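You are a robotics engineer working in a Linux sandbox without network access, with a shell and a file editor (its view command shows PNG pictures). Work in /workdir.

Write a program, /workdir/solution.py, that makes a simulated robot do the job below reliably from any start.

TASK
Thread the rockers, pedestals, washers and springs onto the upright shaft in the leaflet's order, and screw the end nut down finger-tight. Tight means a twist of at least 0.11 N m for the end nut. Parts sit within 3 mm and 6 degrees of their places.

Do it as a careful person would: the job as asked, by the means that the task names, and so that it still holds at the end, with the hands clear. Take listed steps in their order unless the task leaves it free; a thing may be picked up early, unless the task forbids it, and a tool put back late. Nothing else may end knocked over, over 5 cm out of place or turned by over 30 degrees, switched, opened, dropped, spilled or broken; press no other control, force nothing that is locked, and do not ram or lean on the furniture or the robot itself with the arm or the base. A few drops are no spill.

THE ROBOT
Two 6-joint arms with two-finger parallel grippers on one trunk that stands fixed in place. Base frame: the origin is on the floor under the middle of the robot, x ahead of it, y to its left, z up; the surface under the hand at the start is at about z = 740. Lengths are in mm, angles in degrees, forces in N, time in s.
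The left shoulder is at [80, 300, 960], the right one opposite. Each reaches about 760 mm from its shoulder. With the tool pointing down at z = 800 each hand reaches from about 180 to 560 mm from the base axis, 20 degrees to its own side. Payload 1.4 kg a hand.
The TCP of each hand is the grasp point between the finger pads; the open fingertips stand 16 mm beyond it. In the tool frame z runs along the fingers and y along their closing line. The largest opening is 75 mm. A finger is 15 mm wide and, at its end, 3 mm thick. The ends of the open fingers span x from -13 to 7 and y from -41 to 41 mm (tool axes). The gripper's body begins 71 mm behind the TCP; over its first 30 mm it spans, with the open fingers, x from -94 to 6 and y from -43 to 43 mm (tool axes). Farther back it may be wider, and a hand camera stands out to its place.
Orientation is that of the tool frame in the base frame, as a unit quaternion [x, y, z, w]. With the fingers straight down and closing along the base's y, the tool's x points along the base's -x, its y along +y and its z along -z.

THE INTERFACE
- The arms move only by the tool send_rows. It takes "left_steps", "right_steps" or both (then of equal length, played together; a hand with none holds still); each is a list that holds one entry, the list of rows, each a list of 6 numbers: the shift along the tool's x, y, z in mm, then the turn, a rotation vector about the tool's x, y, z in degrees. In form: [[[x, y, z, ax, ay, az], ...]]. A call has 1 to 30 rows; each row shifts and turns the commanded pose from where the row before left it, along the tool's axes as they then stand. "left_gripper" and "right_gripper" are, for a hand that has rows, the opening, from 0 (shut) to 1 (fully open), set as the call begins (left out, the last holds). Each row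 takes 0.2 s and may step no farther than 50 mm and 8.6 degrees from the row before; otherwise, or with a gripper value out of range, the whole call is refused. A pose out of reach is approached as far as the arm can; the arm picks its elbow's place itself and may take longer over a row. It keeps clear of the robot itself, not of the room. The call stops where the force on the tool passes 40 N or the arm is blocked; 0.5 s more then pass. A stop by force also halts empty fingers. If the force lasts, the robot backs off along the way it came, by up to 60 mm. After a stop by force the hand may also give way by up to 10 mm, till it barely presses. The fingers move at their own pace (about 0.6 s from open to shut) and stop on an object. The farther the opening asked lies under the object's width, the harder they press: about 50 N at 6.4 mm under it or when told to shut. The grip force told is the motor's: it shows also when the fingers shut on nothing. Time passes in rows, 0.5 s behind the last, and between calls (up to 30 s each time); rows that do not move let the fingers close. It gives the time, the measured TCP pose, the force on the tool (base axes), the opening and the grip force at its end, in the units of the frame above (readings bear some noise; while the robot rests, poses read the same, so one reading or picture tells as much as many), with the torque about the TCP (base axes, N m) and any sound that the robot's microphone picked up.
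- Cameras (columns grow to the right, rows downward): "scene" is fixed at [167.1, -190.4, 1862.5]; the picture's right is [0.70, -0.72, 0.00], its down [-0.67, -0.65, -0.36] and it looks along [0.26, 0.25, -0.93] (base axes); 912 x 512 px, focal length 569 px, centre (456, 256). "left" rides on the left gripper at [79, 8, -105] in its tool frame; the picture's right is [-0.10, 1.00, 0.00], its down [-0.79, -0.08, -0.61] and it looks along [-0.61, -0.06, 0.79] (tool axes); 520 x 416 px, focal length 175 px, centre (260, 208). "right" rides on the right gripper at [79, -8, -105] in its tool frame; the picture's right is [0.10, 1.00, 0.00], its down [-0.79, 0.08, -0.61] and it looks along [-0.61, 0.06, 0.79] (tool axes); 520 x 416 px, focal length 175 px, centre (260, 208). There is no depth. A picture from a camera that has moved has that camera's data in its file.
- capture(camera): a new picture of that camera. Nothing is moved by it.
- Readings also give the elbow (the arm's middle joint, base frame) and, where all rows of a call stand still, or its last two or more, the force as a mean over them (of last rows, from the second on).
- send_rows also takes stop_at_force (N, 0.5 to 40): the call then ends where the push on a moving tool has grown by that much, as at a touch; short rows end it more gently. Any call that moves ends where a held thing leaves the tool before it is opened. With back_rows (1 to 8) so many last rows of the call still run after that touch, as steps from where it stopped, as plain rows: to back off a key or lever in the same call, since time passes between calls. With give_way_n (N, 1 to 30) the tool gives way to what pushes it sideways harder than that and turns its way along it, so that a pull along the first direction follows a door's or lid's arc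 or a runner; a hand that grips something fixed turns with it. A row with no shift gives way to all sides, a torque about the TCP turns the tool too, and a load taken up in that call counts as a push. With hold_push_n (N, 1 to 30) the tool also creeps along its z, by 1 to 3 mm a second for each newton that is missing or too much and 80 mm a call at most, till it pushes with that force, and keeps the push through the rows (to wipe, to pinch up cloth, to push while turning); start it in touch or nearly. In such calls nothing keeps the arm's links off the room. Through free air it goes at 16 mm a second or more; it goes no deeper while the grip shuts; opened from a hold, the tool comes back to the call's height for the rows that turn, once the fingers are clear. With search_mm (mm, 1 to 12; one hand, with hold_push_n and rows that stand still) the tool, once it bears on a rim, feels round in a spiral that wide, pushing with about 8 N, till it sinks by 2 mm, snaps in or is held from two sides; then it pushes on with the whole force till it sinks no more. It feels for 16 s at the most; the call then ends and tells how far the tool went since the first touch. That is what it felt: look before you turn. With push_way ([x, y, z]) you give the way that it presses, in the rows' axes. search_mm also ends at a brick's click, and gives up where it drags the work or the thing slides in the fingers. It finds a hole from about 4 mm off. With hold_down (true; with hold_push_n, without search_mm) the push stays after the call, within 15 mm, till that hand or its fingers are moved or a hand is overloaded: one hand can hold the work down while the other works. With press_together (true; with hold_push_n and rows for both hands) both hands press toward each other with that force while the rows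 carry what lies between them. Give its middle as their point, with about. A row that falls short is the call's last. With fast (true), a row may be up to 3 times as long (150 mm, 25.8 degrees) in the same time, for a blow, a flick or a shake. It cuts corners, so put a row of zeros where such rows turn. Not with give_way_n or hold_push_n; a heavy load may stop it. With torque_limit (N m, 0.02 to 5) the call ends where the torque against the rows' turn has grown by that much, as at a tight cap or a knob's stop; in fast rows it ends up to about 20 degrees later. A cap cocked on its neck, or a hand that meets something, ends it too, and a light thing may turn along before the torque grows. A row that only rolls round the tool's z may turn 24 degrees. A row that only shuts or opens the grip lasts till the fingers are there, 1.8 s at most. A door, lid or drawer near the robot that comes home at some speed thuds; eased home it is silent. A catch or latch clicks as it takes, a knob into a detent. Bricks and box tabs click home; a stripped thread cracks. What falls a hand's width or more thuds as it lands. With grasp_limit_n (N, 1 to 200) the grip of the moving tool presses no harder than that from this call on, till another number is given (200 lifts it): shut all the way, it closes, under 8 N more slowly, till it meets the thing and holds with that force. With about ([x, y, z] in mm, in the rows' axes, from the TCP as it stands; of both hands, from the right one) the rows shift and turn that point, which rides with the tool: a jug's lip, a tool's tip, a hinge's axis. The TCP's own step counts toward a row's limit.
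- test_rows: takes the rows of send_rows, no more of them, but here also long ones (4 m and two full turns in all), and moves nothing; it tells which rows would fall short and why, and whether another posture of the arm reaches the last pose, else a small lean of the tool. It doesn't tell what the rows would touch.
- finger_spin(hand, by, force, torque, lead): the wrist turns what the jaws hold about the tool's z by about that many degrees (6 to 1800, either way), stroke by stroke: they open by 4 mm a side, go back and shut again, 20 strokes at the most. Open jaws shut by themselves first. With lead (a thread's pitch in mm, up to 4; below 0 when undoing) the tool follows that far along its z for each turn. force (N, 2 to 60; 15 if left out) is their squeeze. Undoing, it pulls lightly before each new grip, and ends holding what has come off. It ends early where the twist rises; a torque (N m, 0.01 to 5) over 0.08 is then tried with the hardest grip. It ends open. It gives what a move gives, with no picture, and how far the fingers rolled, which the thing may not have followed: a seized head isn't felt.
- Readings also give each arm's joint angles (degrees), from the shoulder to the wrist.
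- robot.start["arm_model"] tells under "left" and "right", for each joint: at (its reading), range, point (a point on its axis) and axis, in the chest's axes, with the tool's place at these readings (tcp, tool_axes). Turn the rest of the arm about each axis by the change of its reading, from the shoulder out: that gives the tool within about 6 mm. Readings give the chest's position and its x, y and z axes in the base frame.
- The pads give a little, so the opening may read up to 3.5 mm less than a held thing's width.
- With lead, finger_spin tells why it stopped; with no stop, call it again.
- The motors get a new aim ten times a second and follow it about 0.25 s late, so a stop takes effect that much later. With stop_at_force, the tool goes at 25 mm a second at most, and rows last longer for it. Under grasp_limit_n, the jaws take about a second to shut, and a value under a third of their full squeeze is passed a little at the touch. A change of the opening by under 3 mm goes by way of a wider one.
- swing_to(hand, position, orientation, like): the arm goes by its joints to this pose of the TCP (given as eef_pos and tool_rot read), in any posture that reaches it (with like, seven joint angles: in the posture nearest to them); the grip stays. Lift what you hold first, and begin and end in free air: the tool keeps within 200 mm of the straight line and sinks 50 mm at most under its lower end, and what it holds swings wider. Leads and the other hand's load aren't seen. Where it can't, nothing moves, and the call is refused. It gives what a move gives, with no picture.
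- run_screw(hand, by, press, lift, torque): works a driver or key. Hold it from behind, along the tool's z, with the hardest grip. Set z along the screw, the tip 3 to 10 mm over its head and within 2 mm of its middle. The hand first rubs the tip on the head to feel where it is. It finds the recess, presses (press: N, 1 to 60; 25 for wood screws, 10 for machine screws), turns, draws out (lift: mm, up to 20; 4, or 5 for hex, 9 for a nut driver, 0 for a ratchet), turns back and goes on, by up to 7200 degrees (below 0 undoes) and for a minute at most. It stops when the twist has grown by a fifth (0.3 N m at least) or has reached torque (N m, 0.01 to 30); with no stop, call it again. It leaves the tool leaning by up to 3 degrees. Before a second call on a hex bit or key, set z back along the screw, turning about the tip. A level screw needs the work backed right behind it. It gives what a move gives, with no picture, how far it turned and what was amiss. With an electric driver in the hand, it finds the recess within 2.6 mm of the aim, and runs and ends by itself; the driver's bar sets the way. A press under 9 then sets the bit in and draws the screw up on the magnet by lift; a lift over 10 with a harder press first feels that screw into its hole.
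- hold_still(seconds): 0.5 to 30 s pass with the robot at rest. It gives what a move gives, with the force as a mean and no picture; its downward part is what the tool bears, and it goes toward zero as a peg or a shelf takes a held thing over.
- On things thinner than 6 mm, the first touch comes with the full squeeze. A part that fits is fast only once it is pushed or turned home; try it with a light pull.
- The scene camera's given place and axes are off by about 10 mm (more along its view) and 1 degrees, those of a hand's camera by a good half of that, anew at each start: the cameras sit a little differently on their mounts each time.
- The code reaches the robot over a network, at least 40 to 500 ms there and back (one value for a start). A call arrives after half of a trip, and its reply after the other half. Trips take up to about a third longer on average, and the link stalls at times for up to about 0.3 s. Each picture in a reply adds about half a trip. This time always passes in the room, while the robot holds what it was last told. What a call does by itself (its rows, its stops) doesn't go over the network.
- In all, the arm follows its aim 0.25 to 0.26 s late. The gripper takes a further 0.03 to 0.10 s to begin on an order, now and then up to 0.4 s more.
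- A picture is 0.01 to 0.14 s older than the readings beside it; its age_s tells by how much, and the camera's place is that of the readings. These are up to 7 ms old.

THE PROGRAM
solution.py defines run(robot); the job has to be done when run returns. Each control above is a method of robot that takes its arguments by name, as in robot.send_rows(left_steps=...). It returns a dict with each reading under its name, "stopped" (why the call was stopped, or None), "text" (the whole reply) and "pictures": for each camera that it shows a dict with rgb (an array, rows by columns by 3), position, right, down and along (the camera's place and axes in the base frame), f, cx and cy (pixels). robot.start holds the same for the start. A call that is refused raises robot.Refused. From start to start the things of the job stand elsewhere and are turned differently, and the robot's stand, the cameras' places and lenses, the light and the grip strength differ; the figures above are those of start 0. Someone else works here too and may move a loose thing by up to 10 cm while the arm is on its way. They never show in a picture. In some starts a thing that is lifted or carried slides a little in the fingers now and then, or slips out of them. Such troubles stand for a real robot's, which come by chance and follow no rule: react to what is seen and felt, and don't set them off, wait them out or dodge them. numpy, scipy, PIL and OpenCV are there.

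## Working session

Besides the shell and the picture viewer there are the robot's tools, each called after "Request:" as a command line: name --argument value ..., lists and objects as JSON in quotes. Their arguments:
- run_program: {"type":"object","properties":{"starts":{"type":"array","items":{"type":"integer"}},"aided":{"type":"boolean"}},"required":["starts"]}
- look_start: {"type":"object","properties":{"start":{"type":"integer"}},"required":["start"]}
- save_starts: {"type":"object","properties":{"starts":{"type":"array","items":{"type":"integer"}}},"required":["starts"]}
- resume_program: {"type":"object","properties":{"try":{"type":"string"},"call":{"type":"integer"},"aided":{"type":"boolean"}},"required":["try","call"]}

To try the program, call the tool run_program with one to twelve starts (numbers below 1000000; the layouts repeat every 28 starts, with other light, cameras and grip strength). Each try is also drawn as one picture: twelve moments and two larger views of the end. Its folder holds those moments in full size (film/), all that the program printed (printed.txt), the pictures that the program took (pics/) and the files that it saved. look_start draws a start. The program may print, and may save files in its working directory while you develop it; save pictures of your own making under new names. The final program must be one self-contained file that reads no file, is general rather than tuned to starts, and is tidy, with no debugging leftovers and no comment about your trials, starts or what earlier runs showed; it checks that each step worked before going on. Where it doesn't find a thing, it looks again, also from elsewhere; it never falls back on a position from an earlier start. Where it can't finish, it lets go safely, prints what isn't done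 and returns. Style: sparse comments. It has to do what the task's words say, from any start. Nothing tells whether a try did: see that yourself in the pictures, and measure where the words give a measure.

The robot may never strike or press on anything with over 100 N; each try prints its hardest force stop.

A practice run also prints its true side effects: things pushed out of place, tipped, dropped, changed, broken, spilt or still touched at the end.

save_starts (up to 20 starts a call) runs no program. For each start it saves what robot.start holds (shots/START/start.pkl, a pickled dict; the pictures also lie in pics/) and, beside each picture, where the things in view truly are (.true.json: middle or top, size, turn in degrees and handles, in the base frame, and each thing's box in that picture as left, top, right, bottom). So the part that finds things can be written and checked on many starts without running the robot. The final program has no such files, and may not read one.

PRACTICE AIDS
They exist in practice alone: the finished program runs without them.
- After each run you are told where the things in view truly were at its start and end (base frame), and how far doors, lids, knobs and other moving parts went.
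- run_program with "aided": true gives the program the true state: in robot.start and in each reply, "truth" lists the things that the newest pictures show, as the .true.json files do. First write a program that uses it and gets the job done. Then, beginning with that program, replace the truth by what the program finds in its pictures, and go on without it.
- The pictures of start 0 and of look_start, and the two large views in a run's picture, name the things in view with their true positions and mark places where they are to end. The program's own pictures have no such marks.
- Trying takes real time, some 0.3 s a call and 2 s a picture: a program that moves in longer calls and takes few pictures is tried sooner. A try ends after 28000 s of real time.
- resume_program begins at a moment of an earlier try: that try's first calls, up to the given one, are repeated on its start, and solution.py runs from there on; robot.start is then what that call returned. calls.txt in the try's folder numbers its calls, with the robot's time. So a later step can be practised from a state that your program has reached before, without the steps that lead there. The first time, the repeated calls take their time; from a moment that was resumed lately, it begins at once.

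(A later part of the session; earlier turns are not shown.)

```bash
cd /workdir; cat src/f_survey.py src/g_plan.py
```

```text
# ---------------------------------------------------------------- survey

ORDER = ["inlet rocker", "plain pedestal", "exhaust rocker", "washer", "spring", "washer",
         "inlet rocker", "oil pedestal", "exhaust rocker", "washer", "spring", "washer",
         "inlet rocker", "plain pedestal", "exhaust rocker", "washer", "nut"]
ARM_SPREAD = np.r_[np.repeat([0.7, 3.0, 4.0, 4.5, 0.5], 3), 0.6]
VIEW_SPREAD = np.array([0.6, 0.6, 0.5, 0.17, 0.17, 0.15])
SURVEY_RING = [(330, 290, 930, -80, 12), (430, 310, 950, -45, 42), (450, 330, 930, -5, 25), (340, 370, 920, 45, 10)]
UPRIGHT = np.eye(3)


def family(name):
    return name.split()[-1]


def shape_name(kind):
    return kind if kind in SHAPES else family(kind)


def adjust(arms, views, things, scales):
    """Fits the arms' errors, the things' places and some slack in each view to all sightings."""
    blocks = ([(arm, arm.error, ARM_SPREAD) for arm in arms] + [(view, view.slack, VIEW_SPREAD) for view in views]
              + [(thing, np.zeros(3), np.full(3, 50.0)) for thing in things])
    ends = np.cumsum([len(value) for _, value, _ in blocks])
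    index = {id(owner): np.arange(end - len(value), end) for (owner, value, _), end in zip(blocks, ends)}
    prior = np.diag(1 / np.concatenate([spread for _, _, spread in blocks]))
    for arm in arms:
        # The errors turn the hand far more than they shift its tip.
        p, _, points, axes = arm.chain.frames(arm.chain.at)
        at = index[id(arm)]
        prior[np.ix_(at[6:9], at[:6])] = np.radians(np.cross(axes, p - points)).T / ARM_SPREAD[6]
    for scale in scales:
        H = prior.T @ prior
        g = -H @ np.concatenate([value for _, value, _ in blocks])
        for thing in things:
            period = thing.shape.period
            for seen in thing.sightings:
                view, twist = seen.view, yaw_of(seen.R @ thing.R.T)
                R = yawed(twist - (wrap(twist, period) if period else 0)) @ thing.R
                placed = seen.points @ R.T + thing.t
                miss = ((seen.pixels - view.project(placed)[0]) * seen.normals).sum(1)
                G = view.gradient(placed, seen.normals)
                by_view = -np.c_[G, np.radians(np.cross(placed - view.eye, G))]
                by_yaw = np.radians(np.cross(placed - thing.t, G))[:, 2] * bool(period)
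                J = np.c_[by_view @ view.motion, by_view, G[:, :2], by_yaw]
                weights = seen.weights / (1 + np.average(miss ** 2, weights=seen.weights + 1e-9) / scale ** 2) ** 2
                at = np.concatenate([index[id(owner)] for owner in (view.arm, view, thing)])
                H[np.ix_(at, at)] += (J.T * weights) @ J
                g[at] += (J.T * weights) @ miss
        step = np.linalg.solve(H, g)
        for owner, value, _ in blocks[:len(arms) + len(views)]:
            value += step[index[id(owner)]]
        for view in views:
            view.arm.locate(view)
        for thing in things:
            dx, dy, turn = step[index[id(thing)]]
            thing.R, thing.t = yawed(turn) @ thing.R, thing.t + [dx, dy, 0]


def cluster(found, gate):
    """Groups the sightings of several views into things."""
    things = []
    for seen, pixel in sorted(found, key=lambda pair: norm(pair[0].t - pair[0].view.eye)):
        t, period = seen.view.on_plane(pixel, TABLE), seen.shape.period
        reach = gate * (2 if seen.name in ("fixture", "rack") else 1)
        same = [thing for thing in things if family(thing.name) == family(seen.name) and norm(thing.t - t) < reach
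                and all(other.view is not seen.view for other in thing.sightings)
                and (not period or abs(wrap(yaw_of(seen.R @ thing.R.T), period)) < 20)]
        if same:
            min(same, key=lambda thing: norm(thing.t - t)).sightings.append(seen)
        else:
            things.append(Thing(seen.name, yawed(yaw_of(seen.R)), t, [seen]))
    return things


def evidence(thing, views, edges=True):
    """Agreement of colours, the table's share around and the edges' support; near views count most."""
    rows = [(1e-9, -1, 0, 0)]
    for view in views:
        _, mean, around, share = view.judge(thing.shape, thing.R, thing.t)
        if share > 0.6 and norm(thing.middle - view.eye) < 600:
            support = view.track(thing.shape, thing.R, thing.t, [2, 2, 1, 0.5, 0.5, 3], reaches=(1.5,)).support if edges else 0
            rows.append((share / norm(thing.middle - view.eye) ** 2, mean, around, support))
    rows = np.array(rows)
    return np.average(rows[:, 1:], 0, rows[:, 0])


def overlap(a, b):
    return a.shape.distance((b.middle[None] * [1, 1, 0] + (b.t[2] + 4) * UP - a.t) @ a.R)[0] < 8


def shade(rocker, views):
    """A rocker's brightness against the table around it."""
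    top = np.array([[x, y, 15] for x in (20, 25, 30, 35) for y in (-2, 0, 1.5)]) @ rocker.R.T + rocker.t
    around = level(circle(60) + rocker.t[:2], TABLE)
    shades = []
    for view in views:
        bare = view.shows(around) & (view.sample(view.table, view.project(around)[0][None])[0] > 0.7)
        if view.shows(top).all() and bare.sum() > 5 and norm(rocker.t - view.eye) < 2.2 * (view.eye[2] - TABLE):
            shades.append(view.brightness(top) - view.brightness(around[bare]))
    return np.median(shades) if shades else 0.0


def nipple(pedestal, views):
    """Above zero where the oil nipple shows."""
    return sum(view.judge(SHAPES["oil pedestal"], pedestal.R, pedestal.t)[0]
               - view.judge(SHAPES["pedestal"], pedestal.R, pedestal.t)[0] for view in views)


class Survey:
    """Finds the fixture and the parts, and from them the errors of the arms and cameras."""

    def __init__(self, bench):
        self.bench, self.views, self.found = bench, [], []
        self.registered, self.divide = 0, 0.0

    def add(self, view):
        if view is not None:
            view.read_colours()
            self.views.append(view)
            for seen in view.detect([(name, UPRIGHT) for name in SHAPES]):
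                self.found.append((seen, view.project(seen.t)[0]))

    def register(self):
        bench, self.registered = self.bench, len(self.views)
        for gate in (45, 25, 14):
            things = cluster([pair for pair in self.found if pair[0].name != "rack"], gate)
            adjust(bench.arms, self.views, things, gate / np.array([2, 4, 8, 14]))
        racks = [Thing("rack", rack.R, rack.t + shift * rack.R[:, 1]) for shift in range(-64, 65, 8)
                 for rack in cluster([pair for pair in self.found if pair[0].name == "rack"], 25)]
        things += sorted(racks, key=lambda rack: evidence(rack, self.views, False)[0])[-1:]
        bench.things = []
        self.refine(things, 6)
        rated = [(thing, *evidence(thing, self.views)) for thing in things]
        for thing, mean, around, support in sorted(rated, key=lambda r: -r[3] - 0.2 * r[1] - (r[0].name == "fixture")):
            if mean > 0.1 and around > 0.5 and support > 0.47 and bench.within_reach(thing.t) and not any(
                    overlap(other, thing) or other.name == thing.name == "fixture" for other in bench.things):
                bench.things.append(thing)
        bench.fixture = next((thing for thing in bench.things if thing.name == "fixture"), None)
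        if bench.fixture is None:
            return
        for rack in [thing for thing in bench.things if thing.name == "rack"]:
            washers = [Thing("washer", UPRIGHT, rack.t + rack.R @ peg) for peg in PEGS]
            bench.things += [washer for washer in washers if evidence(washer, self.views, False)[0] > -0.6]
        self.sort_out()
        self.refine(bench.things, 3)
        bench.things = [thing for thing in bench.things if thing.sightings or thing.name in ("washer", "rack", "fixture")]
        bench.map_table(self.views)

    def refine(self, things, leeway):
        """Follows each thing's edges in every view that shows it, and fits everything to them."""
        for thing in things:
            views = [view for view in self.views if thing.name == "fixture" or (
                view.shows(thing.middle) and norm(thing.middle - view.eye) < 500)]
            tracked = [view.track(thing.shape, thing.R, thing.t, [leeway, leeway, 2, 0.7, 0.7, leeway],
                                  self.bench.screens(view, thing)) for view in views]
            thing.sightings = [seen for seen in tracked if seen.support > 0.5 and len(seen.points) > 20]
        adjust(self.bench.arms, self.views, things, (6, 3, 1.5, 1, 1))

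    def learn(self, view, load=None):
        """Adds a view of the known things to the fit."""
        bench, kept = self.bench, copy(view)
        kept.slack = np.zeros(6)
        for thing in bench.things:
            if thing is bench.fixture or (view.shows(thing.middle) and norm(thing.middle - view.eye) < 450):
                seen = kept.track(thing.shape, thing.R, thing.t, [3, 3, 1.5, 0.6, 0.6, 2], bench.screens(view, thing, load))
                if seen.support > 0.6 and len(seen.points) > 20:
                    thing.sightings.append(seen)
        kept.rgb = kept.contrast = kept.blind = None
        self.views.append(kept)
        adjust(bench.arms, self.views, bench.things + bench.gone, (4, 2, 1))
        for part in bench.stack:
            part.t = bench.on_axis(part.t[2])
        view.arm.locate(view)

    def classify(self, thing, views):
        """Tells a light rocker from a dark one and the oil pedestal from a plain one."""
        thing.kind = thing.name
        if thing.name == "rocker":
            thing.kind = "inlet rocker" if shade(thing, views) > self.divide else "exhaust rocker"
        elif family(thing.name) == "pedestal":
            thing.name, thing.kind = ("oil pedestal",) * 2 if nipple(thing, views) > 0 else ("pedestal", "plain pedestal")

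    def sort_out(self):
        shades = [shade(thing, self.views) for thing in self.bench.things if thing.name == "rocker"]
        self.divide = np.median(shades) if len(shades) == 6 else 0.0
        for thing in self.bench.things:
            self.classify(thing, self.views)

    def seek(self, lost):
        """Looks for a part around its last place, and then all over the table."""
        bench = self.bench
        ring = [lost.t[:2] + 120 * forward(angle)[:2] for angle in range(0, 360, 90)]
        for spot in [lost.t[:2]] + ring + sorted(SEARCH, key=lambda spot: norm(spot - lost.t[:2])):
            view = bench.look_at(np.array(spot))
            if view is not None:
                self.learn(view)
                view.read_colours()
                for seen in sorted(self.candidates(view, lost.name), key=lambda seen: norm(seen.t - lost.t)):
                    found = self.confirm(seen)
                    if found is not None:
                        bench.things.append(found)
                if lost.kind not in self.missing():
                    return

    def candidates(self, view, name):
        """Sightings of this shape that no known thing accounts for."""
        bench = self.bench
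        sightings = view.detect([(other, UPRIGHT) for other in SHAPES])
        for rack in [thing for thing in bench.things if thing.name == "rack" and name == "washer"]:
            sightings += [view.track(SHAPES[name], UPRIGHT, rack.t + rack.R @ peg, [1.5, 1.5, 1, 0.5, 0.5, 0]) for peg in PEGS]
        return [seen for seen in sightings if family(seen.name) == family(name) and seen.support > 0.5
                and bench.within_reach(seen.t) and not any(overlap(other, Thing(name, seen.R, seen.t)) for other in bench.things if other.name != "rack")]

    def confirm(self, seen):
        """The thing behind a sighting, if a second picture shows it too."""
        t = np.r_[seen.t[:2], TABLE if seen.t[2] < TABLE + 8 else TABLE + PEGS[0, 2]]
        view = self.bench.look_at(t, height=170.0) or seen.view
        view.read_colours()
        seen = view.track(seen.shape, yawed(yaw_of(seen.R)), t, [4, 4, 1, 0.5, 0.5, 5])
        if seen.support < 0.55:
            return None
        found = Thing(seen.name, yawed(yaw_of(seen.R)), np.r_[seen.t[:2], t[2]])
        self.classify(found, [view])
        return found

    def missing(self):
        kinds = [thing.kind for thing in self.bench.things + self.bench.stack]
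        return [kind for kind in dict.fromkeys(ORDER) if kinds.count(kind) < ORDER.count(kind)]

    def doubtful(self):
        return [thing for thing in self.bench.things if thing.name != "washer" and
                sum((250 / norm(thing.middle - seen.view.eye)) ** 2 for seen in thing.sightings) < 1]

    def run(self):
        bench = self.bench
        for arm in bench.arms:
            self.add(arm.look(arm.robot.start["pictures"][arm.name]))
        for arm in bench.arms:
            for x, y, z, heading, tilt in SURVEY_RING:
                arm.sweep([arm.joints, arm.solve(np.array([x, arm.side * y, z]), tool(arm.side * heading, tilt))])
                self.add(arm.look())
        self.register()
        if bench.fixture is None:
            raise Trouble("the fixture is nowhere to be seen")
        shaft = bench.fixture.t * [1, 1, 0]
        for arm in bench.arms:
            for x, y in ((-170, 40), (130, 150)):
                self.add(bench.look_at(shaft + [x, arm.side * y, 0], [arm], gap=30.0))
        self.register()
        for thing in self.doubtful():
            self.add(bench.look_at(thing.t))
        for spot in [None] + SEARCH:
            if spot and self.missing():
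                self.add(bench.look_at(np.array(spot)))
            if len(self.views) > self.registered:
                self.register()
        self.calibrate()

    def calibrate(self):
        """Pictures from postures like those of the job."""
        bench = self.bench
        for arm in bench.arms:
            poses = [(np.array([430, arm.side * 290, 850]), heading) for heading in (75, -80)]
            poses += [(bench.on_axis(z) - back * forward(arm.side * heading), heading)
                      for heading, back, z in ((-65, 110, 860), (-65, 45, 1050), (-10, 45, 1050))]
            for p, heading in poses:
                R = tool(arm.side * heading, 50)
                q = arm.solve(p, R)[None]
                if arm.margin(q) > 2 and bench.clearance(arm, q, FULL_OPENING) > 14:
                    bench.travel(arm, p, R, FULL_OPENING, gap=25.0)
                    self.learn(arm.look())


SEARCH = [(700, -200), (700, 100), (520, -430), (520, 430), (340, -220), (340, 220), (680, -400), (680, 350),
          (520, -200), (520, 200), (330, 0), (330, -450), (330, 450)]


# ---------------------------------------------------------------- grasps and plans

HOVER = 75.0
OVER_TIP = TIP + 18
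FAR_TILT = 62.0
LEANING = (40, 44, 48, 50, 52, 56)
STEEP = (0, 15, 30)


@dataclass(frozen=True)
class Grasp:
    """Where the pads meet a part, and the hand's heading, both in the part's frame."""
    centre: tuple
    heading: float
    width: float
    tips: float
    tilts: tuple = STEEP + LEANING
    threads: bool = True
    cost: float = 0.0

    @property
    def opening(self):
        return self.width + 14 if self.width else 0

    def pose(self, t, yaw, tilt):
        """The tool's pose on a level part, with the fingertips as far over its underside as `tips` says."""
        heading, lean = yaw + self.heading, np.radians(tilt)
        rise = self.tips + np.maximum(14 * np.cos(lean) + 6 * np.sin(lean), 15 * np.cos(lean))
        p = t + yawed(yaw) @ [*self.centre, 0] + np.multiply.outer(rise, UP)
        return p - 0.11 * np.asarray(tilt)[..., None] * forward(heading), tool(heading, tilt)

    def clearing_tilt(self, z, tilt):
        """The least tilt from this one on that keeps the gripper's body off the shaft, with the part at this height."""
        tilts = np.arange(tilt, 70, 0.5)
        p, R = self.pose(z * UP, np.full(len(tilts), -self.heading), tilts)
        face = p[:, None] + np.linspace([0, 0, -64.5], [-94, 0, -64.5], 20) @ np.swapaxes(R, 1, 2)
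        return tilts[((face[..., 0] < -15.5) | (face[..., 2] > TIP + 12)).all(1).argmax()]


@dataclass(frozen=True)
class Hook:
    """The shut fingertips in a part's bore. A rolled hand reaches farther and keeps its camera higher."""
    heading: float
    roll: float
    tips: float
    opening: float = 0.0

    def pose(self, t, yaw, tilt):
        R = tool(self.heading, tilt) @ yawed(self.roll)
        return t + self.tips * UP - R @ [5, -3 * np.sign(self.roll), 14], R


def pedestal_grasps(length):
    """Across the foot's ends for threading; the other ways, some of them askew, only move it on the table."""
    ways = [(-25.5, 90, 54), (-25.5, 270, 54), (-2, 270, 32), (length / 2 - 31, 0, length), (length / 2 - 31, 180, length)]
    return [Grasp((0, -25.5), 90, 54, 4.5), Grasp((0, -2), 90, 32, 4.5, (0, 15), False, 1)] + [
        Grasp((0, y), heading + skew, width, 4.5, threads=False, cost=2 + abs(skew) / 2 + 6 * (width > 60))
        for y, heading, width in ways for skew in ((0, -16, 16) if width < 60 else (0,))]


GRASPS = {
    "rocker": [Grasp((0, 0), end + skew, 30, 4.8 + 0.18 * max(skew, 0) * (end == 0), cost=abs(skew) / 8)
               for end in (0, 180) for skew in range(-20, 21, 10)],
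    "pedestal": pedestal_grasps(47),
    "oil pedestal": pedestal_grasps(67),
    "spring": [Grasp((0, 0), heading, 26, 6.5) for heading in range(-180, 180, 15)],
    "washer": [Grasp((0, 0), heading, 32, -4.6) for heading in range(-180, 180, 15)],
    "nut": [Grasp((0, 0), heading, 19, 5.6) for heading in range(-180, 180, 60)],
}


def grasps_for(thing):
    """The fingertips reach below a washer on its peg, but not below one on the table."""
    flat = thing.name == "washer" and thing.t[2] < TABLE + 8
    return [replace(grasp, tips=-1.0) if flat else grasp for grasp in GRASPS[thing.name]]


@dataclass
class Plan:
    """How to take a thing. The goal is a place and a yaw on the table, or for a hook the pull; none means the shaft."""
    score: float
    thing: Thing
    arm: Arm
    grasp: Grasp
    tilt: float
    goal: tuple = None

    @property
    def pose(self):
        return self.grasp.pose(self.thing.t, yaw_of(self.thing.R), self.tilt)


def best(plans):
    return max(filter(None, plans), key=lambda plan: plan.score, default=None)


class Planner:
    """Chooses how to take a part: straight to the shaft, or first to a better place on the table."""

    def __init__(self, bench):
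        self.bench, self.tried, self.gap = bench, [], 2.5

    @property
    def target_yaw(self):
        return wrap(yaw_of(self.bench.fixture.R), 180) - 90

    def rate(self, arm, p, R, width, skip, lifts=(0, 25, HOVER), least=2.0):
        """How comfortably the hand can come down to these poses; minus infinity where it can't."""
        joints = [arm.solve(p + lift * UP, R) for lift in lifts]
        margin = np.min([arm.margin(q) for q in joints], 0)
        usable = margin > least
        gap = np.zeros(len(p))
        if usable.any():
            gap[usable] = np.min([self.bench.clearance(arm, q[usable], width, skip, landing=True) for q in joints], 0)
        repeats = sum((norm(p - spot) < 12) & (np.abs(wrap(heading_of(R) - heading_of(axes))) < 8)
                      for user, spot, axes in self.tried if user is arm)
        rating = np.minimum(margin, 16) + 1.5 * np.minimum(gap, 10) - 31 - 6 * repeats
        return np.where(usable & (gap > self.gap), rating, -np.inf)

    @property
    def turning_height(self):
        return min(self.bench.top + 16, SHOULDER - 7)

    def at_shaft(self, arm, grasp, yaws, z, tilt):
        bench = self.bench
        p, R = grasp.pose(bench.on_axis(z), yaws, tilt)
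        return self.rate(arm, p, R, grasp.opening, [bench.fixture] + bench.stack, (0,), 6.0)

    @property
    def pivot_height(self):
        return max(SHOULDER - 34, self.bench.top + 4)

    def course(self, arm, name, grasp, tilt, steep=None):
        """A rating of this grasp at the shaft; the part's yaws over the tip and on the stack, and the last tilt."""
        top, low = self.bench.top, self.turning_height
        yaws = arm.side * np.arange(-85.0, 26, 5) - grasp.heading
        ends = np.full(len(yaws), self.target_yaw) if SHAPES[name].period == 360 else yaws
        turns, steep = wrap(ends - yaws), steep or grasp.clearing_tilt(top, tilt)
        if name == "nut":
            stages = [(yaws, OVER_TIP, tilt), (yaws, SHOULDER, tilt)]
        else:
            stages = [(yaws, OVER_TIP, tilt), (yaws, self.pivot_height, tilt), (yaws, low, steep),
                      (ends - turns / 2, low, steep), (ends, low + 10, steep), (ends, top, steep)]
        rating = np.min([self.at_shaft(arm, grasp, *stage) for stage in stages], 0)
        # Only a round part can pivot between the pads.
        usable = (np.abs(turns) < 60) & (steep == tilt or family(name) != "pedestal")
        rating = np.where(usable, rating - np.abs(turns) / 8, -np.inf)
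        i = rating.argmax()
        courses = [(rating[i], (ends[i] - turns[i], ends[i], steep))]
        if name == "rocker" and rating[i] < -6 and steep < FAR_TILT:
            rating, course = self.course(arm, name, grasp, tilt, FAR_TILT)
            courses.append((rating - 5, course))
        return max(courses)

    def holds(self, thing, threading):
        """The ways to take a thing where it lies."""
        plans = []
        for arm in self.bench.arms:
            for grasp in grasps_for(thing):
                tilts = np.array(LEANING if threading else grasp.tilts, float)
                if grasp.threads or not threading:
                    p, R = grasp.pose(thing.t, np.full(len(tilts), yaw_of(thing.R)), tilts)
                    rating = self.rate(arm, p, R, grasp.opening, [thing])
                    plans += [Plan(score - grasp.cost, thing, arm, grasp, tilt)
                              for score, tilt in zip(rating, tilts) if score > -np.inf]
        return plans

    def direct(self, thing):
        plans, at_shaft = [], {}
        for plan in self.holds(thing, True):
            key = plan.arm, plan.tilt, plan.grasp if thing.shape.period == 360 else None
            if key not in at_shaft:
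                at_shaft[key] = self.course(plan.arm, thing.name, plan.grasp, plan.tilt)[0]
            rating = at_shaft[key]
            if rating > -np.inf:
                score = plan.score + 0.6 * rating - 0.3 * abs(plan.tilt - 54)
                plans.append(replace(plan, score=score))
        return best(plans)

    def room(self, thing, spots):
        """How far these spots are from the table's edge and from all other things."""
        others = [other.shape.distance((spots + 5 * UP - other.t) @ other.R)
                  for other in self.bench.things if other is not thing]
        return np.min(others + [at_cells(self.bench.to_edge, spots) - 15], 0)

    def staging(self, thing):
        """Free places and turns on the table, rated by how well the part goes to the shaft from there."""
        x, y = grid(np.arange(320, 561, 40), np.arange(-360, 361, 40))
        spots = np.c_[x, y, np.full(len(x), TABLE)]
        spots = spots[self.room(thing, spots) > thing.shape.radius + 16]
        index, yaws = grid(np.arange(len(spots)), np.arange(0, max(thing.shape.period, 1), 15))
        places, scores = spots[index.astype(int)], np.full(len(yaws), -np.inf)
        for arm in self.bench.arms:
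            for grasp in GRASPS[thing.name][::1 if thing.shape.period else 2]:
                for tilt in (48, 52) if grasp.threads else ():
                    rating = self.course(arm, thing.name, grasp, tilt)[0]
                    if rating > -np.inf:
                        here = self.rate(arm, *grasp.pose(places, yaws, tilt), grasp.opening, [thing], (0, HOVER))
                        scores = np.maximum(scores, here + 0.6 * rating - grasp.cost)
                        break
        if np.isfinite(scores).any():
            off = np.abs(wrap(yaws[:, None] - np.unique(yaws[np.isfinite(scores)]))).min(1)
            scores = np.where(np.isfinite(scores), scores, -60 - off / 6 - norm(places[:, :2] - [400, 0]) / 15)
        return places, yaws, scores

    def restage(self, thing):
        holds = sorted(self.holds(thing, False), key=lambda plan: -plan.score)
        if not holds:
            return None
        places, yaws, scores = self.staging(thing)
        plans = []
        for plan in holds[:24]:
            p, R = plan.grasp.pose(places, yaws, plan.tilt)
            total = scores + self.rate(plan.arm, p, R, plan.grasp.opening, [thing], (0, HOVER))
            total -= norm(places - thing.t) / 80
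            if np.isfinite(total).any():
                i = total.argmax()
                plans.append(replace(plan, score=plan.score + total[i], goal=(places[i], yaws[i])))
        return best(plans)

    def drag(self, thing):
        """A pull along the table toward the robot."""
        plans, others = [], [other for other in self.bench.things if other is not thing]
        tilts, outline = np.array([20.0, 35, 50, 56, 59, 62, 65]), thing.shape.points @ thing.R.T + thing.t
        pulls = []
        for angle, length in product(range(105, 256, 15), (35, 70)):
            pull = length * forward(angle)
            swept = np.vstack([outline + pull * share for share in (0.3, 0.6, 1)])
            gap = min(other.shape.distance((swept - other.t) @ other.R).min() for other in others)
            if gap > 0 and at_cells(self.bench.to_edge, thing.t + pull) > 60:
                pulls.append((pull, min(gap, 12)))
        for arm, heading, roll in product(self.bench.arms, range(-90, 91, 10), (0, -50, 50)):
            hook = Hook(heading, roll, thing.shape.height - (5 if thing.name == "nut" else 8))
            p, R = hook.pose(thing.t, 0, tilts)
            start = self.rate(arm, p, R, 0, [thing], (0, 45)) - np.maximum(tilts - 50, 0) / 3 - abs(roll) / 15
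            for pull, gap in pulls if np.isfinite(start).any() else ():
                rating = start + self.rate(arm, p + pull, R, 0, [thing], (0, 45))
                nearer = -pull @ unit((thing.t - arm.chain.point[0]) * [1, 1, 0])
                if rating.max() > -np.inf and nearer > 15:
                    plans.append(Plan(rating.max() + gap + nearer / 4, thing, arm, hook, tilts[rating.argmax()], pull))
        return best(plans)

    def choose(self, parts):
        """The best next move for any of these parts; with less room to spare if there is none."""
        for self.gap in (2.5, -0.5, -3.5):
            plan = best(map(self.direct, parts))
            if plan is None or (plan.score < -18 and not self.tried and plan.thing.name != "washer"):
                plan = best(map(self.restage, parts)) or plan or best(map(self.drag, parts))
            if plan is not None:
                self.tried.append((plan.arm, *plan.pose))
                return plan
        return None
```

```bash
cd /workdir; cat src/h_handle.py
```

```text
# ---------------------------------------------------------------- handling parts

FIRM, SNUG, LIGHT = 50.0, 30.0, 10.0
FREE = np.inf


def holding(load, R, t):
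    """The tool's pose that gives the held part this pose."""
    axes = R @ load.R.T
    return t - axes @ load.t, axes


def backed(p, R, back, up):
    return p - back * forward(heading_of(R)) + up * UP, R


def spin_of(thing, leeway):
    return leeway if thing.shape.period else 0.0


class Handler:
    """Takes parts from the table, carries them and puts them down."""

    def __init__(self, robot):
        self.bench = Bench(robot)
        self.survey, self.planner = Survey(self.bench), Planner(self.bench)
        self.plan = self.load = None

    @property
    def arm(self):
        return self.plan.arm

    @property
    def carried(self):
        """Where the held part is, by the arm's readings."""
        p, R = self.arm.pose
        return p + R @ self.load.t

    def hover(self, height, least):
        """Comes over the plan's part and corrects its place by a picture."""
        bench, arm, thing = self.bench, self.arm, self.plan.thing
        bench.travel(arm, *backed(*self.plan.pose, 0, height), self.plan.grasp.opening)
        view = arm.look()
        self.survey.learn(view)
        leeway = 1.5 if thing.t[2] > TABLE else 3.5
        seen = view.track(thing.shape, thing.R, thing.t, [leeway, leeway, 1, 0.6, 0.6, spin_of(thing, 4)],
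                          bench.screens(view, thing))
        bench.forget(thing)
        if seen.support < least:
            self.survey.seek(thing)
            raise Trouble(f"the {thing.kind} is not where it was")
        # One low picture tells the distance less well than all the earlier ones.
        ray = unit((seen.t - view.eye) * [1, 1, 0])
        spot = seen.t - ray * np.clip((seen.t - thing.t) @ ray, -5, 5) * (1 if thing.sightings else 0.5)
        self.plan.thing = Thing(thing.name, yawed(yaw_of(seen.R)), np.r_[spot[:2], thing.t[2]], kind=thing.kind)
        bench.things.append(self.plan.thing)

    def pick(self, least):
        self.hover(HOVER, least)
        part, (p, R) = self.plan.thing, self.plan.pose
        self.arm.lower(p, R)
        self.arm.settle(p, R, (1.3, 1.3, 1.5))
        held = self.close_on(part)
        self.bench.forget(part)
        self.arm.go((p + 12 * UP, R), (p + HOVER * UP, R))
        if not held:
            self.survey.seek(part)
            raise Trouble(f"the fingers didn't close on the {part.kind}")
        self.check_grip()

    def close_on(self, part):
        """Grips a part, and works out how it then sits in the hand."""
        arm, grasp = self.arm, self.plan.grasp
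        if not -3.6 < arm.grip(0, FIRM) - grasp.width < (2 if grasp.threads else 5):
            arm.grip(grasp.opening)
            return False
        p, R = arm.pose
        squared = part.shape.period and part.name != "rocker"
        turn = yawed(heading_of(R) - grasp.heading) if squared else part.R
        centre = part.t + part.R @ [*grasp.centre, 0]
        across = forward(heading_of(R) + 90)
        centre -= across * ((centre - p) @ across)
        self.load = Thing(part.name, R.T @ turn, R.T @ (centre - turn @ [*grasp.centre, 0] - p), kind=part.kind)
        return True

    @property
    def empty(self):
        return self.arm.width < self.plan.grasp.width - 7

    def check_grip(self):
        if self.empty:
            raise Trouble(f"the {self.load.kind} has left the fingers")

    def check_load(self, view):
        """Measures how the part sits in the fingers, and whether it has slid."""
        self.check_grip()
        load, (p, R) = self.load, view.tool
        firm, slid = (view.track(load.shape, R @ load.R, p + R @ load.t, spread, axes=yawed(heading_of(R)))
                      for spread in ([0.3, 0.8, 0.7, 0.3, 0.5, spin_of(load, 2.5)], [1.5, 1, 3.5, 1, 5, spin_of(load, 3.5)]))
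        seen = slid if slid.support > firm.support + 0.12 else firm
        if seen.support > 0.45:
            load.R, load.t = R.T @ seen.R, R.T @ (seen.t - p)

    def put_down(self, spot, yaw):
        arm, load = self.arm, self.load
        self.bench.travel(arm, *backed(*holding(load, yawed(yaw), spot), 0, HOVER), load=load)
        self.check_load(arm.look())
        p, R = holding(load, yawed(yaw), spot)
        arm.lower(p, R)
        arm.settle(p, R, (FREE, FREE, 1.5), 2)
        self.check_grip()
        part, self.load = replace(load, R=yawed(yaw_of(arm.pose[1] @ load.R)), t=np.r_[self.carried[:2], spot[2]]), None
        self.bench.things.append(part)
        arm.let_go(self.plan.grasp.opening)
        p, R = arm.pose
        arm.go((p + 25 * UP, R), (p + HOVER * UP, R))
        # A grip askew may or may not have turned the part.
        if family(part.name) == "pedestal" and self.plan.grasp.heading % 90:
            self.bench.forget(part)
            self.survey.seek(part)

    def put_back(self):
        self.put_down(self.plan.thing.t, yaw_of(self.plan.thing.R))

    def drag(self, least):
        self.hover(45, least)
        arm, part, pull, (p, R) = self.arm, self.plan.thing, self.plan.goal, self.plan.pose
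        arm.lower(p + 14 * UP, R, 8)
        arm.settle(p + 14 * UP, R, (1, 1, 2))
        self.bench.forget(part)
        arm.go((p, R), step=5)
        arm.go((p + pull, R), step=8)
        moved = replace(part, t=part.t + (arm.pose[0] - p) * [1, 1, 0])
        arm.go((p + pull + 25 * UP, R), (p + pull + HOVER * UP, R))
        self.survey.seek(moved)

    def fetch(self, kind, attempt):
        """One move toward having a part of this kind in the hand, held so that it goes onto the shaft."""
        bench = self.bench
        parts = [thing for thing in bench.things if thing.kind == kind]
        if not parts:
            self.survey.seek(Thing(shape_name(kind), UPRIGHT, bench.on_axis(TABLE), kind=kind))
            raise Trouble(f"no {kind} is to be seen")
        plan, least = self.planner.choose(parts), 0.42 if attempt < 4 else 0.25
        if plan is None:
            bench.forget(parts[0])
            self.survey.seek(parts[0])
            raise Trouble(f"the {kind} can't be reached")
        print("drag" if isinstance(plan.grasp, Hook) else "direct" if plan.goal is None else "restage", kind, plan.thing.t, plan.arm.name, plan.grasp.heading, plan.tilt, "%.0f" % plan.score, self.planner.gap)
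        self.plan = plan
        if isinstance(plan.grasp, Hook):
            self.drag(least)
        else:
            self.pick(least)
            if plan.goal is not None:
                self.put_down(*plan.goal)
```

```bash
cd /workdir; cat src/i_nut.py src/j_job.py src/z_run.py; cat dev/ed.py dev/wrap.py
```

```text
# ---------------------------------------------------------------- screwing

class Spanner:
    """Turns the nut with the fingers from the side, one flat at a stroke."""
    GRASP, TILT, ADVANCE = Grasp((0, 0), 0, 19, 7.0), 56, 0.22

    def __init__(self, planner, arm, nut, shift):
        self.bench, self.arm, self.nut, self.shift = planner.bench, arm, nut, shift
        middles = arm.side * np.arange(-70.0, 11, 5)
        rating = np.min([planner.at_shaft(arm, self.GRASP, middles + turn, TIP - 6, self.TILT) for turn in (-32, 32)], 0)
        self.start = middles[rating.argmax()] + 30
        self.heading = self.start - (self.start - yaw_of(nut.R)) % 60

    @property
    def height(self):
        """How far the nut still has to go."""
        return self.nut.t[2] - SHOULDER

    def rise(self, by):
        self.nut.t[2] = np.clip(self.nut.t[2] + by, SHOULDER, TIP - 3)

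    def pose(self, down=0.0):
        return self.GRASP.pose(self.nut.t + self.shift - down * UP, self.heading, self.TILT)

    def swing(self, heading, down=0.0):
        path = []
        for self.heading in np.linspace(self.heading, heading, int(abs(self.heading - heading) / 8) + 2)[1:]:
            path.append(self.pose(down))
        self.arm.go(*path)

    def measure(self, gain):
        view = self.arm.look()
        seen = max((view.track(self.nut.shape, yawed(self.heading), self.nut.t + self.shift + up * UP, [0.7, 0.7, 0.6, 0.5, 0.5, 3])
                    for up in (-2.7, 0, 2.7)), key=lambda seen: seen.support)
        print("  nut s%.2f %.1f %.1f" % (seen.support, self.nut.t[2], seen.t[2]))
        if seen.support > 0.4:
            self.rise(gain * (seen.t[2] - self.nut.t[2]))

    def take(self, force):
        """Shuts the fingers on two flats: neither on the flange below them nor on the bare tip."""
        for _ in range(5):
            self.arm.settle(*self.pose(), (2, 2, 1.2))
            width = self.arm.grip(0, force)
            if 16.5 < width < 22.3:
                return True
            print("  take", width, self.arm.miss(*self.pose())[:3])
            self.arm.grip(36)
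            self.rise(2.0 if width > 19 else -2.5)
            self.arm.go(self.pose())
        return False

    def stroke(self, step):
        """Turns on by a flat at most; true if the nut stays behind and forces the jaws apart."""
        arm, end = self.arm, self.start - 60
        widths, stuck = [arm.width], False
        while self.heading > end + 1 and not stuck:
            self.swing(max(self.heading - step, end), 4.0 * (self.height > 7))
            widths.append(arm.width)
            stuck = max(min(widths) + 1, 20) < arm.width < 22.6
        print("  stroke", widths, "%.1f" % self.nut.t[2], arm.miss(*self.pose())[:3], stuck)
        arm.grip(36)
        self.nut.R = yawed(self.heading)
        self.rise(-self.ADVANCE)
        return stuck

    def run(self):
        """Runs the nut down lightly and tightens it; false if there is no nut to grip."""
        arm, firmly = self.arm, False
        self.bench.travel(arm, *backed(*self.pose(), 50, 26), 36)
        arm.go(backed(*self.pose(), 0, 26))
        arm.lower(*self.pose())
        for count in range(90):
            if count % 5 == 4:
                self.measure(0.35)
            if not self.take(SNUG if firmly else LIGHT):
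                return False
            stuck = self.stroke(6 if firmly else 15 if self.height < 3.5 or count > 30 else 30)
            if stuck and firmly:
                self.measure(0.5)
                if self.height < 4:
                    return True
            firmly = stuck
            self.swing(self.start)
        raise Trouble("the nut doesn't run down")


# ---------------------------------------------------------------- the job

PAST_SHOULDER = SHOULDER - 5.5


class Job(Handler):
    """Threads the parts onto the shaft and screws the nut down."""

    def __init__(self, robot):
        super().__init__(robot)
        self.failures = (Trouble, robot.Refused)
        self.shift, self.last = np.zeros(3), None

    def on_shaft(self, z, yaw, aside=0.0):
        """The tool's pose with the held part on the shaft's line, as far as the hand has seen or felt that line."""
        return holding(self.load, yawed(yaw), self.bench.on_axis(z) + self.shift + aside)

    def ways(self, yaw):
        """Ahead of the hand and to its left."""
        return yawed(yaw + self.plan.grasp.heading).T[:2]

    @property
    def off_line(self):
        return (self.carried - self.bench.fixture.t - self.shift) * [1, 1, 0]

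    def aim(self, yaw):
        """Corrects the part's place in the fingers, and the shaft's line sideways, by a picture."""
        bench, view, across = self.bench, self.arm.look(), self.ways(yaw)[1]
        self.survey.learn(view, self.load)
        self.check_load(view)
        fixture = bench.fixture
        seen = view.track(fixture.shape, fixture.R, fixture.t, [3, 3, 2, 0.3, 0.3, 0.5], bench.screens(view, fixture, self.load))
        if seen.support > 0.4:
            tip = seen.t + (TIP - TABLE) * seen.R[:, 2]
            self.shift = self.shift + across * ((tip - fixture.t - self.shift) @ across)
        print("  seen s%.2f" % seen.support, self.ways(yaw) @ self.shift)

    def touch(self, z, yaw, aside):
        """Pushes the held part sideways; returns how far from the shaft's line it gets."""
        self.arm.go(self.on_shaft(z, yaw, aside), step=7)
        self.check_grip()
        return self.off_line @ unit(aside)

    def feel(self, z, yaw, reach):
        """Touches the shaft with the bore from four sides and aims at the middle; returns the play."""
        plays = []
        for way in self.ways(yaw):
            one, other = (self.touch(z, yaw, side * reach * way) for side in (1, -1))
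            plays.append(one + other)
            print("  feel %.1f %.1f z%.1f" % (one, other, self.carried[2]))
            if plays[-1] < 1.15 * reach:
                self.shift = self.shift + way * (one - other) / 2
        return max(plays)

    def centre(self, z, yaw, within=0.8, tries=3):
        self.arm.go(self.on_shaft(z, yaw), step=8)
        self.arm.settle(*self.on_shaft(z, yaw), (within, within, FREE), tries)
        self.check_grip()

    def press(self, z, yaw, passed):
        """Pushes the part down past a height. While it is blocked, it is drawn across the aim under that push."""
        lead = -0.7 * self.ways(yaw)[0]
        for deeper in range(6):
            self.arm.go(self.on_shaft(z - 1.5 * deeper, yaw, lead), step=2 if deeper else 5)
            self.check_grip()
            print("  press %.1f" % self.carried[2], self.ways(yaw) @ self.off_line)
            if self.carried[2] < passed:
                return True
            lead = lead - 4 * unit(self.off_line)
        return False

    def come_over(self, yaw):
        """Carries the part to just over the tip."""
        self.shift = np.zeros(3)
        over = self.on_shaft(OVER_TIP + 6, yaw)
        self.bench.travel(self.arm, *backed(*over, 55, 0), load=self.load)
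        self.check_grip()
        self.arm.go(over, step=20)
        self.aim(yaw)

    def pass_shoulder(self, yaw):
        """Lowers the bore around the thin tip, centres it by touch and takes it past the shoulder."""
        arm, z = self.arm, SHOULDER + 6
        passed = max(PAST_SHOULDER, self.bench.top + 3)
        self.centre(TIP + 14, yaw, 1.2, 2)
        for attempt in range(3):
            arm.go(self.on_shaft(z, yaw), step=6)
            print("  low %.1f" % self.carried[2])
            if self.carried[2] < passed:
                return
            if self.feel(z, yaw, 13) < 15:
                self.centre(z, yaw)
                if self.press(SHOULDER - 14, yaw, passed + attempt * (passed > PAST_SHOULDER)):
                    return
                arm.go(self.on_shaft(z + 8, yaw), step=8)
        raise Trouble(f"the {self.load.kind} doesn't go onto the shaft")

    def pivot(self, yaw, tilt):
        """Leans the hand back about the pads, with the part on the shaft, to clear the shaft or to reach farther."""
        arm, load, z = self.arm, self.load, self.planner.pivot_height
        p, R = self.on_shaft(z, yaw)
        arm.go((p, R), step=10)
        arm.grip(0, LIGHT)
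        pads = R.T @ (self.bench.on_axis(z + 0.6 * load.shape.height) + self.shift - p)
        swing, path = about(np.array([0.0, 1.0, 0.0]), (tilt - tilt_of(R)) / 5), []
        for _ in range(5):
            load.R, load.t = swing @ load.R, pads + swing @ (load.t - pads)
            path.append(self.on_shaft(z, yaw))
        arm.go(*path)
        arm.settle(*path[-1], (FREE, FREE, FREE), 2)
        self.plan = replace(self.plan, tilt=tilt)

    def slide_down(self, first, last, tilt):
        """Brings the part down the shaft onto the stack, and turns it to its place on the way."""
        arm, top, low = self.arm, self.bench.top, self.planner.turning_height
        end = top + (5 if self.load.name == "washer" else 0.5)
        if tilt > self.plan.tilt:
            self.pivot(first, tilt)
        if top < SHOULDER - 10:
            way = [self.on_shaft(z, first) for z in np.arange(self.carried[2] - 10, low, -12)]
            arm.go(*way, *(self.on_shaft(low, yaw) for yaw in np.linspace(first, last, int(abs(last - first) / 5) + 2)))
            arm.trim(*self.on_shaft(low, last), (0, 0, 1))
            arm.go(self.on_shaft(end, last), step=5)
            arm.settle(*self.on_shaft(end, last), (FREE, FREE, 3), 2)
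        print("  seat %.1f" % (self.carried[2] - top))

    def set_nut(self, yaw):
        """Finds the tip by touching it with the nut's flange, and lowers the nut over it."""
        arm, ways = self.arm, self.ways(yaw)
        beside = self.on_shaft(TIP - 11, yaw, -32 * ways[0])
        arm.go(self.on_shaft(TIP + 18, yaw, -32 * ways[0]), beside, step=12)
        arm.settle(*beside, (1, 1, 2))
        for _ in range(3):
            nearer = 18.4 - self.touch(TIP - 11, yaw, -10 * ways[0])
            print("  flange %.1f z%.1f" % (nearer, self.carried[2]))
            if SHOULDER + 1.5 < self.carried[2] < TIP - 3.5:
                break
            arm.trim(*beside, (0, 0, 0.8))
            arm.go(beside)
        arm.go(beside, self.on_shaft(TIP + 18, yaw, -32 * ways[0]), step=12)
        line = self.shift + nearer * (abs(nearer) < 5.5) * ways[0]
        for hop in ([0, 0], [-1.5, 0], [1.5, 0], [0, 1.5], [0, -1.5], [-3, 0], [3, 0]):
            self.shift = line
            arm.go(self.on_shaft(TIP + 18, yaw), step=12)
            self.aim(yaw)
            self.shift = self.shift + hop @ ways
            self.centre(TIP + 7, yaw, 0.6)
            self.press(TIP - 14, yaw, TIP - 4.5)
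            if self.feel(TIP - 14, yaw, 7) < 4.5 and self.carried[2] < TIP - 4:
                return self.centre(TIP - 12, yaw)
        raise Trouble("the nut doesn't go onto the tip")

    @property
    def held(self):
        p, R = self.arm.pose
        return replace(self.load, R=R @ self.load.R, t=p + R @ self.load.t)

    def sight(self, part, turns=(0, -7, 7, -14, 14)):
        """Looks at a part on the shaft, and measures it against the shaft and the parts below it."""
        view, below, foot = self.arm.look(), self.bench.assembly(part), self.bench.fixture.t
        base = view.track(below, UPRIGHT, foot + self.shift, [2.5, 2.5, 2.5, 0.3, 0.3, 0.3], [(part.shape, part.R, part.t)])
        t, screens = base.t + (part.t[2] - TABLE) * base.R[:, 2], [(below, base.R, base.t)]
        tries = [view.track(part.shape, yawed(turn) @ part.R, t, [0.4, 0.4, 1.5, 0.8, 0.8, spin_of(part, 2.5)], screens)
                 for turn in (turns if part.shape.period else (0,))]
        seen = max(tries, key=lambda seen: seen.support - 0.003 * abs(yaw_of(seen.R @ part.R.T)))
        print(" ", part.kind, "s%.2f" % seen.support, "b%.2f" % base.support, base.t - foot, seen.t - t, "%.1f" % self.skew(seen), "was %.1f" % self.skew(part))
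        return seen

    def skew(self, part):
        return wrap(yaw_of(part.R) - self.planner.target_yaw)

    def align(self):
        """Turns the held part on the stack until a picture shows it pointing as in the leaflet."""
        arm, load = self.arm, self.load
        for _ in range(3):
            seen = self.sight(self.held)
            if seen.support > 0.4:
                R = arm.pose[1]
                load.R = R.T @ yawed(self.skew(seen) - self.skew(self.held)) @ R @ load.R
            if abs(self.skew(self.held)) < 1.8:
                return
            self.shift = self.shift + self.off_line
            end = self.on_shaft(self.bench.top + 0.5, self.planner.target_yaw)
            arm.go(end, step=5)
            arm.settle(*end, (FREE, FREE, FREE), 2)
            self.check_grip()

    def release(self):
        """Leaves the held part on the shaft."""
        part = self.held
        part.R, part.t = yawed(yaw_of(part.R)), self.bench.on_axis(part.t[2] if part.name == "nut" else self.bench.top)
        self.bench.stack.append(part)
        self.last, self.load = self.load, None
        self.arm.let_go(self.plan.grasp.opening + 8)
        p, R = self.arm.pose
        self.arm.go((p + 12 * UP, R), (p + 26 * UP, R), step=20)

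    def withdraw(self, up=0.0):
        p, R = self.arm.pose
        self.arm.go(backed(p, R, 0, up + 0.5), backed(p, R, 55, up + 14), backed(p, R, 65, up + 45), step=20)

    def thread(self):
        """Takes the held part over the tip and leaves it on the stack."""
        plan = self.plan
        first, last, tilt = self.planner.course(plan.arm, self.load.name, plan.grasp, plan.tilt)[1]
        self.come_over(first)
        if self.load.name == "nut":
            self.set_nut(first)
        else:
            self.pass_shoulder(first)
            self.slide_down(first, last, tilt)
        if self.load.name == "rocker":
            self.align()
        self.release()

    def askew(self, part):
        """Whether two pictures agree that the part is turned too far."""
        p, R = self.arm.pose
        skews = []
        for back in (0, 25):
            if back:
                self.arm.go(backed(p, R, back, 14))
            seen = self.sight(part, np.arange(-35, 36, 7))
            skews.append(self.skew(seen))
            if not part.shape.period or seen.support < 0.4 or abs(skews[-1]) < 4.5:
                return False
        part.R = yawed(yaw_of(seen.R))
        return abs(skews[0] - skews[1]) < 4

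    def square(self):
        """Checks the top part, and takes it again if it doesn't point as in the leaflet."""
        arm, stack = self.arm, self.bench.stack
        for _ in range(2):
            part = stack[-1]
            if not self.askew(part):
                break
            p, R = holding(self.last, part.R, part.t + self.shift)
            arm.go((p + 26 * UP, R), step=12)
            arm.lower(p, R)
            arm.settle(p, R, (1.3, 1.3, 1.5))
            arm.grip(0, FIRM if part.name != "rocker" else SNUG)
            stack.pop()
            self.load = self.last
            self.check_grip()
            self.align()
            self.release()
        self.withdraw()

    def screw(self):
        self.withdraw()
        found = Spanner(self.planner, self.arm, self.bench.stack[-1], self.shift).run()
        self.arm.grip(45, 200)
        self.withdraw(26)
        if not found:
            self.survey.seek(self.bench.stack.pop())
            raise Trouble("the nut is not on the tip")

    def recover(self, regrip):
        """Gets the hand clear after trouble, and finds a part that has left it."""
        bench, arm, load = self.bench, self.arm, self.load
        p, R = arm.pose
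        near = norm((p - bench.fixture.t)[:2]) < 45
        if load is None:
            if near or p[2] < TABLE + 60:
                arm.let_go(max(arm.width, self.plan.grasp.opening))
                self.withdraw(26) if near else arm.go((p + HOVER * UP, R))
        elif norm(self.off_line) < 8 and self.carried[2] < PAST_SHOULDER and load.name != "nut":
            self.release()
        elif self.empty:
            self.load = None
            arm.grip(self.plan.grasp.opening)
            self.withdraw(26) if near else arm.go((p + max(TABLE + HOVER - p[2], 1) * UP, R))
            self.survey.seek(replace(load, t=np.r_[p[:2], TABLE]))
        else:
            arm.go((p + max((OVER_TIP + 8 if near else TABLE + HOVER) - self.carried[2], 1) * UP, R), step=8)
            if regrip:
                self.put_back()

    def fit(self, kind):
        """Gets one more part onto the stack."""
        count, self.planner.tried = len(self.bench.stack), []
        for attempt in range(16):
            try:
                if len(self.bench.stack) == count and self.load is None:
                    self.fetch(kind, attempt)
                if self.load is not None:
                    self.thread()
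                if len(self.bench.stack) > count:
                    return self.screw() if kind == "nut" else self.square()
            except self.failures as trouble:
                print("trouble:", str(trouble)[:120])
                if self.plan is not None:
                    with suppress(*self.failures):
                        self.recover(attempt % 3 == 2)
        raise Trouble(f"the {kind} is not in its place")

    def retire(self):
        """Puts down what is still held, and takes both hands away."""
        if self.load is not None:
            with suppress(*self.failures):
                self.put_back()
        for arm in self.bench.arms:
            with suppress(*self.failures):
                self.bench.park(arm)

    def run(self):
        done = 0
        try:
            self.survey.run()
            print("missing", self.survey.missing())
            for kind in ORDER:
                self.fit(kind)
                done += 1
        except self.failures as trouble:
            print(f"Stopped: {trouble}. Not done: {', '.join(ORDER[done:])}.")
        self.retire()


def run(robot):
    Job(robot).run()
import re
def sub(f, a, b, n=1):
    s = open(f).read(); assert s.count(a) >= 1, (f, a); assert n is None or s.count(a) == n, (f, a, s.count(a)); open(f, 'w').write(s.replace(a, b))
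def between(f, a, b, new):
    s = open(f).read(); i = s.index(a); j = s.index(b, i) if b else len(s); open(f, 'w').write(s[:i] + new + s[j:])
A,B,C,D,Eb,F,G,H,I,J = ['/workdir/src/'+x+'.py' for x in 'a_geometry b_shapes c_view d_arm e_bench f_survey g_plan h_handle i_nut j_job'.split()]


# ---- dev wrapper: records every call and a trace for offline analysis
import pickle as _pickle, time as _time, traceback as _tb, inspect as _inspect, builtins as _b
class _Rec:
    def __init__(s, robot): s._r = robot; s.start = robot.start; s.Refused = robot.Refused; s.log = []; s.shots = 0
    def __getattr__(s, name):
        def call(**kw):
            r = getattr(s._r, name)(**kw)
            keep = dict(r); keep['pictures'] = {c: {k: v for k, v in p.items() if k != 'rgb'} for c, p in (r.get('pictures') or {}).items()}
            s.log.append((name, kw, keep)); s.shots += len(keep['pictures'])
            heard = [l for l in r['text'].split('\n') if l.startswith('heard')]
            if heard or r.get('stopped'): print('  t=%s' % r.get('clock'), heard, (r.get('stopped') or '')[:150])
            return r
        return call
def run(robot):
    np.set_printoptions(precision=1, suppress=True, linewidth=200)
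    rec = _Rec(robot); t0 = _time.process_time()
    calls, views, tracks, out = {}, {}, [], []
    def where():
        f = _inspect.currentframe().f_back.f_back; names = []
        while f and f.f_code.co_name != 'run':
            if f.f_code.co_name not in ('<listcomp>', 'send', '<genexpr>'): names.append(f.f_code.co_name)
            f = f.f_back
        return '>'.join(names[::-1])
    take, look, track = Arm.take, Arm.look, View.track
    def take2(a, r):
        take(a, r)
        if rec.log:
            L = job.load; p, R = a.pose
            calls[len(rec.log)] = dict(arm=a.name, pose=(p, R), q=a.joints, lag=a.aim[0] - a.reading[0], lagR=turn_of(a.aim[1] @ a.reading[1].T), where=where(), bias=a.bias.copy(),
                                       load=L and (L.kind, R @ L.R, p + R @ L.t), axis=job.bench.fixture and job.bench.fixture.t.copy())
    def look2(a, picture=None):
        v = look(a, picture); v.call = len(rec.log)
        views[v.call] = dict(arm=a.name, eye=v.eye, R=v.R, tool=v.tool, f=v.f, width=a.width, where=where(), shot=rec.shots, errors=a.error.copy(), joints=v.joints,
                             things=[(x.name, x.R.copy(), x.t.copy(), x.kind) for x in job.bench.things + job.bench.stack], load=job.load and (job.load.name, job.load.R.copy(), job.load.t.copy())); return v
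    def track2(v, shape, R, t, *a, **k):
        s = track(v, shape, R, t, *a, **k); name = shape.name; w = _inspect.currentframe().f_back.f_code.co_name
        if w not in ('evidence', 'refine', '<listcomp>'): tracks.append(dict(call=v.call, name=name, R0=R.copy(), t0=t.copy(), R=s.R, t=s.t, support=s.support, n=0 if s.points is None else len(s.points), where=w, eye=v.eye, cam=v.R, tool=v.tool))
        return s
    Arm.take, Arm.look, View.track = take2, look2, track2
    globals()['print'] = lambda *a, **k: out.append((len(rec.log), ' '.join(map(str, a))))
    job = Job(rec)
    try: job.run()
    except Exception: out.append((len(rec.log), _tb.format_exc()[-700:])); _b.print(out[-1][1][-200:])
    b = job.bench
    _b.print('calls', len(rec.log), 'cpu %.0f' % (_time.process_time() - t0), 'stack', len(b.stack), 'troubles', sum('trouble' in s for _, s in out))
    _pickle.dump(dict(start=robot.start, log=rec.log, calls=calls, views=views, tracks=tracks, out=out, errors=[a.error for a in b.arms],
                      fixture=b.fixture and (b.fixture.R, b.fixture.t), maps=(b.to_wall, b.to_edge)), open('log.pkl', 'wb'))
```

```bash
cd /workdir; ls runs | tail -8; cat dev/out.py; W=150 python3 dev/out.py runs/021_start17 2>/dev/null | head -5; ls runs/021*
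```

```text
020_start23
020_start24
020_start4
020_start6
020_start8
021_start17
021_start21
021_start3
# prints the program's messages:  python3 dev/out.py RUN...
import pickle, sys, glob
for run in sys.argv[1:]:
    D = pickle.load(open(glob.glob(f'/workdir/runs/{run}*')[0] + '/log.pkl' if not glob.glob(f'/workdir/runs/{run}') else f'/workdir/runs/{run}/log.pkl', 'rb')); print('==', run); last = None
    ev = [(k, s[:int(__import__("os").environ.get("W", 110))] if "Traceback" not in s and "File" not in s else s[-200:]) for k, s in D['out']]
    for k, s in ev:
        if s != last: print(k, s)
        last = s
runs/021_start17:
calls.txt
film
film.png
log.pkl
pics
printed.txt
solution.py

runs/021_start21:
calls.txt
film
film.png
log.pkl
pics
printed.txt
solution.py

runs/021_start3:
calls.txt
film
film.png
log.pkl
pics
printed.txt
solution.py
```

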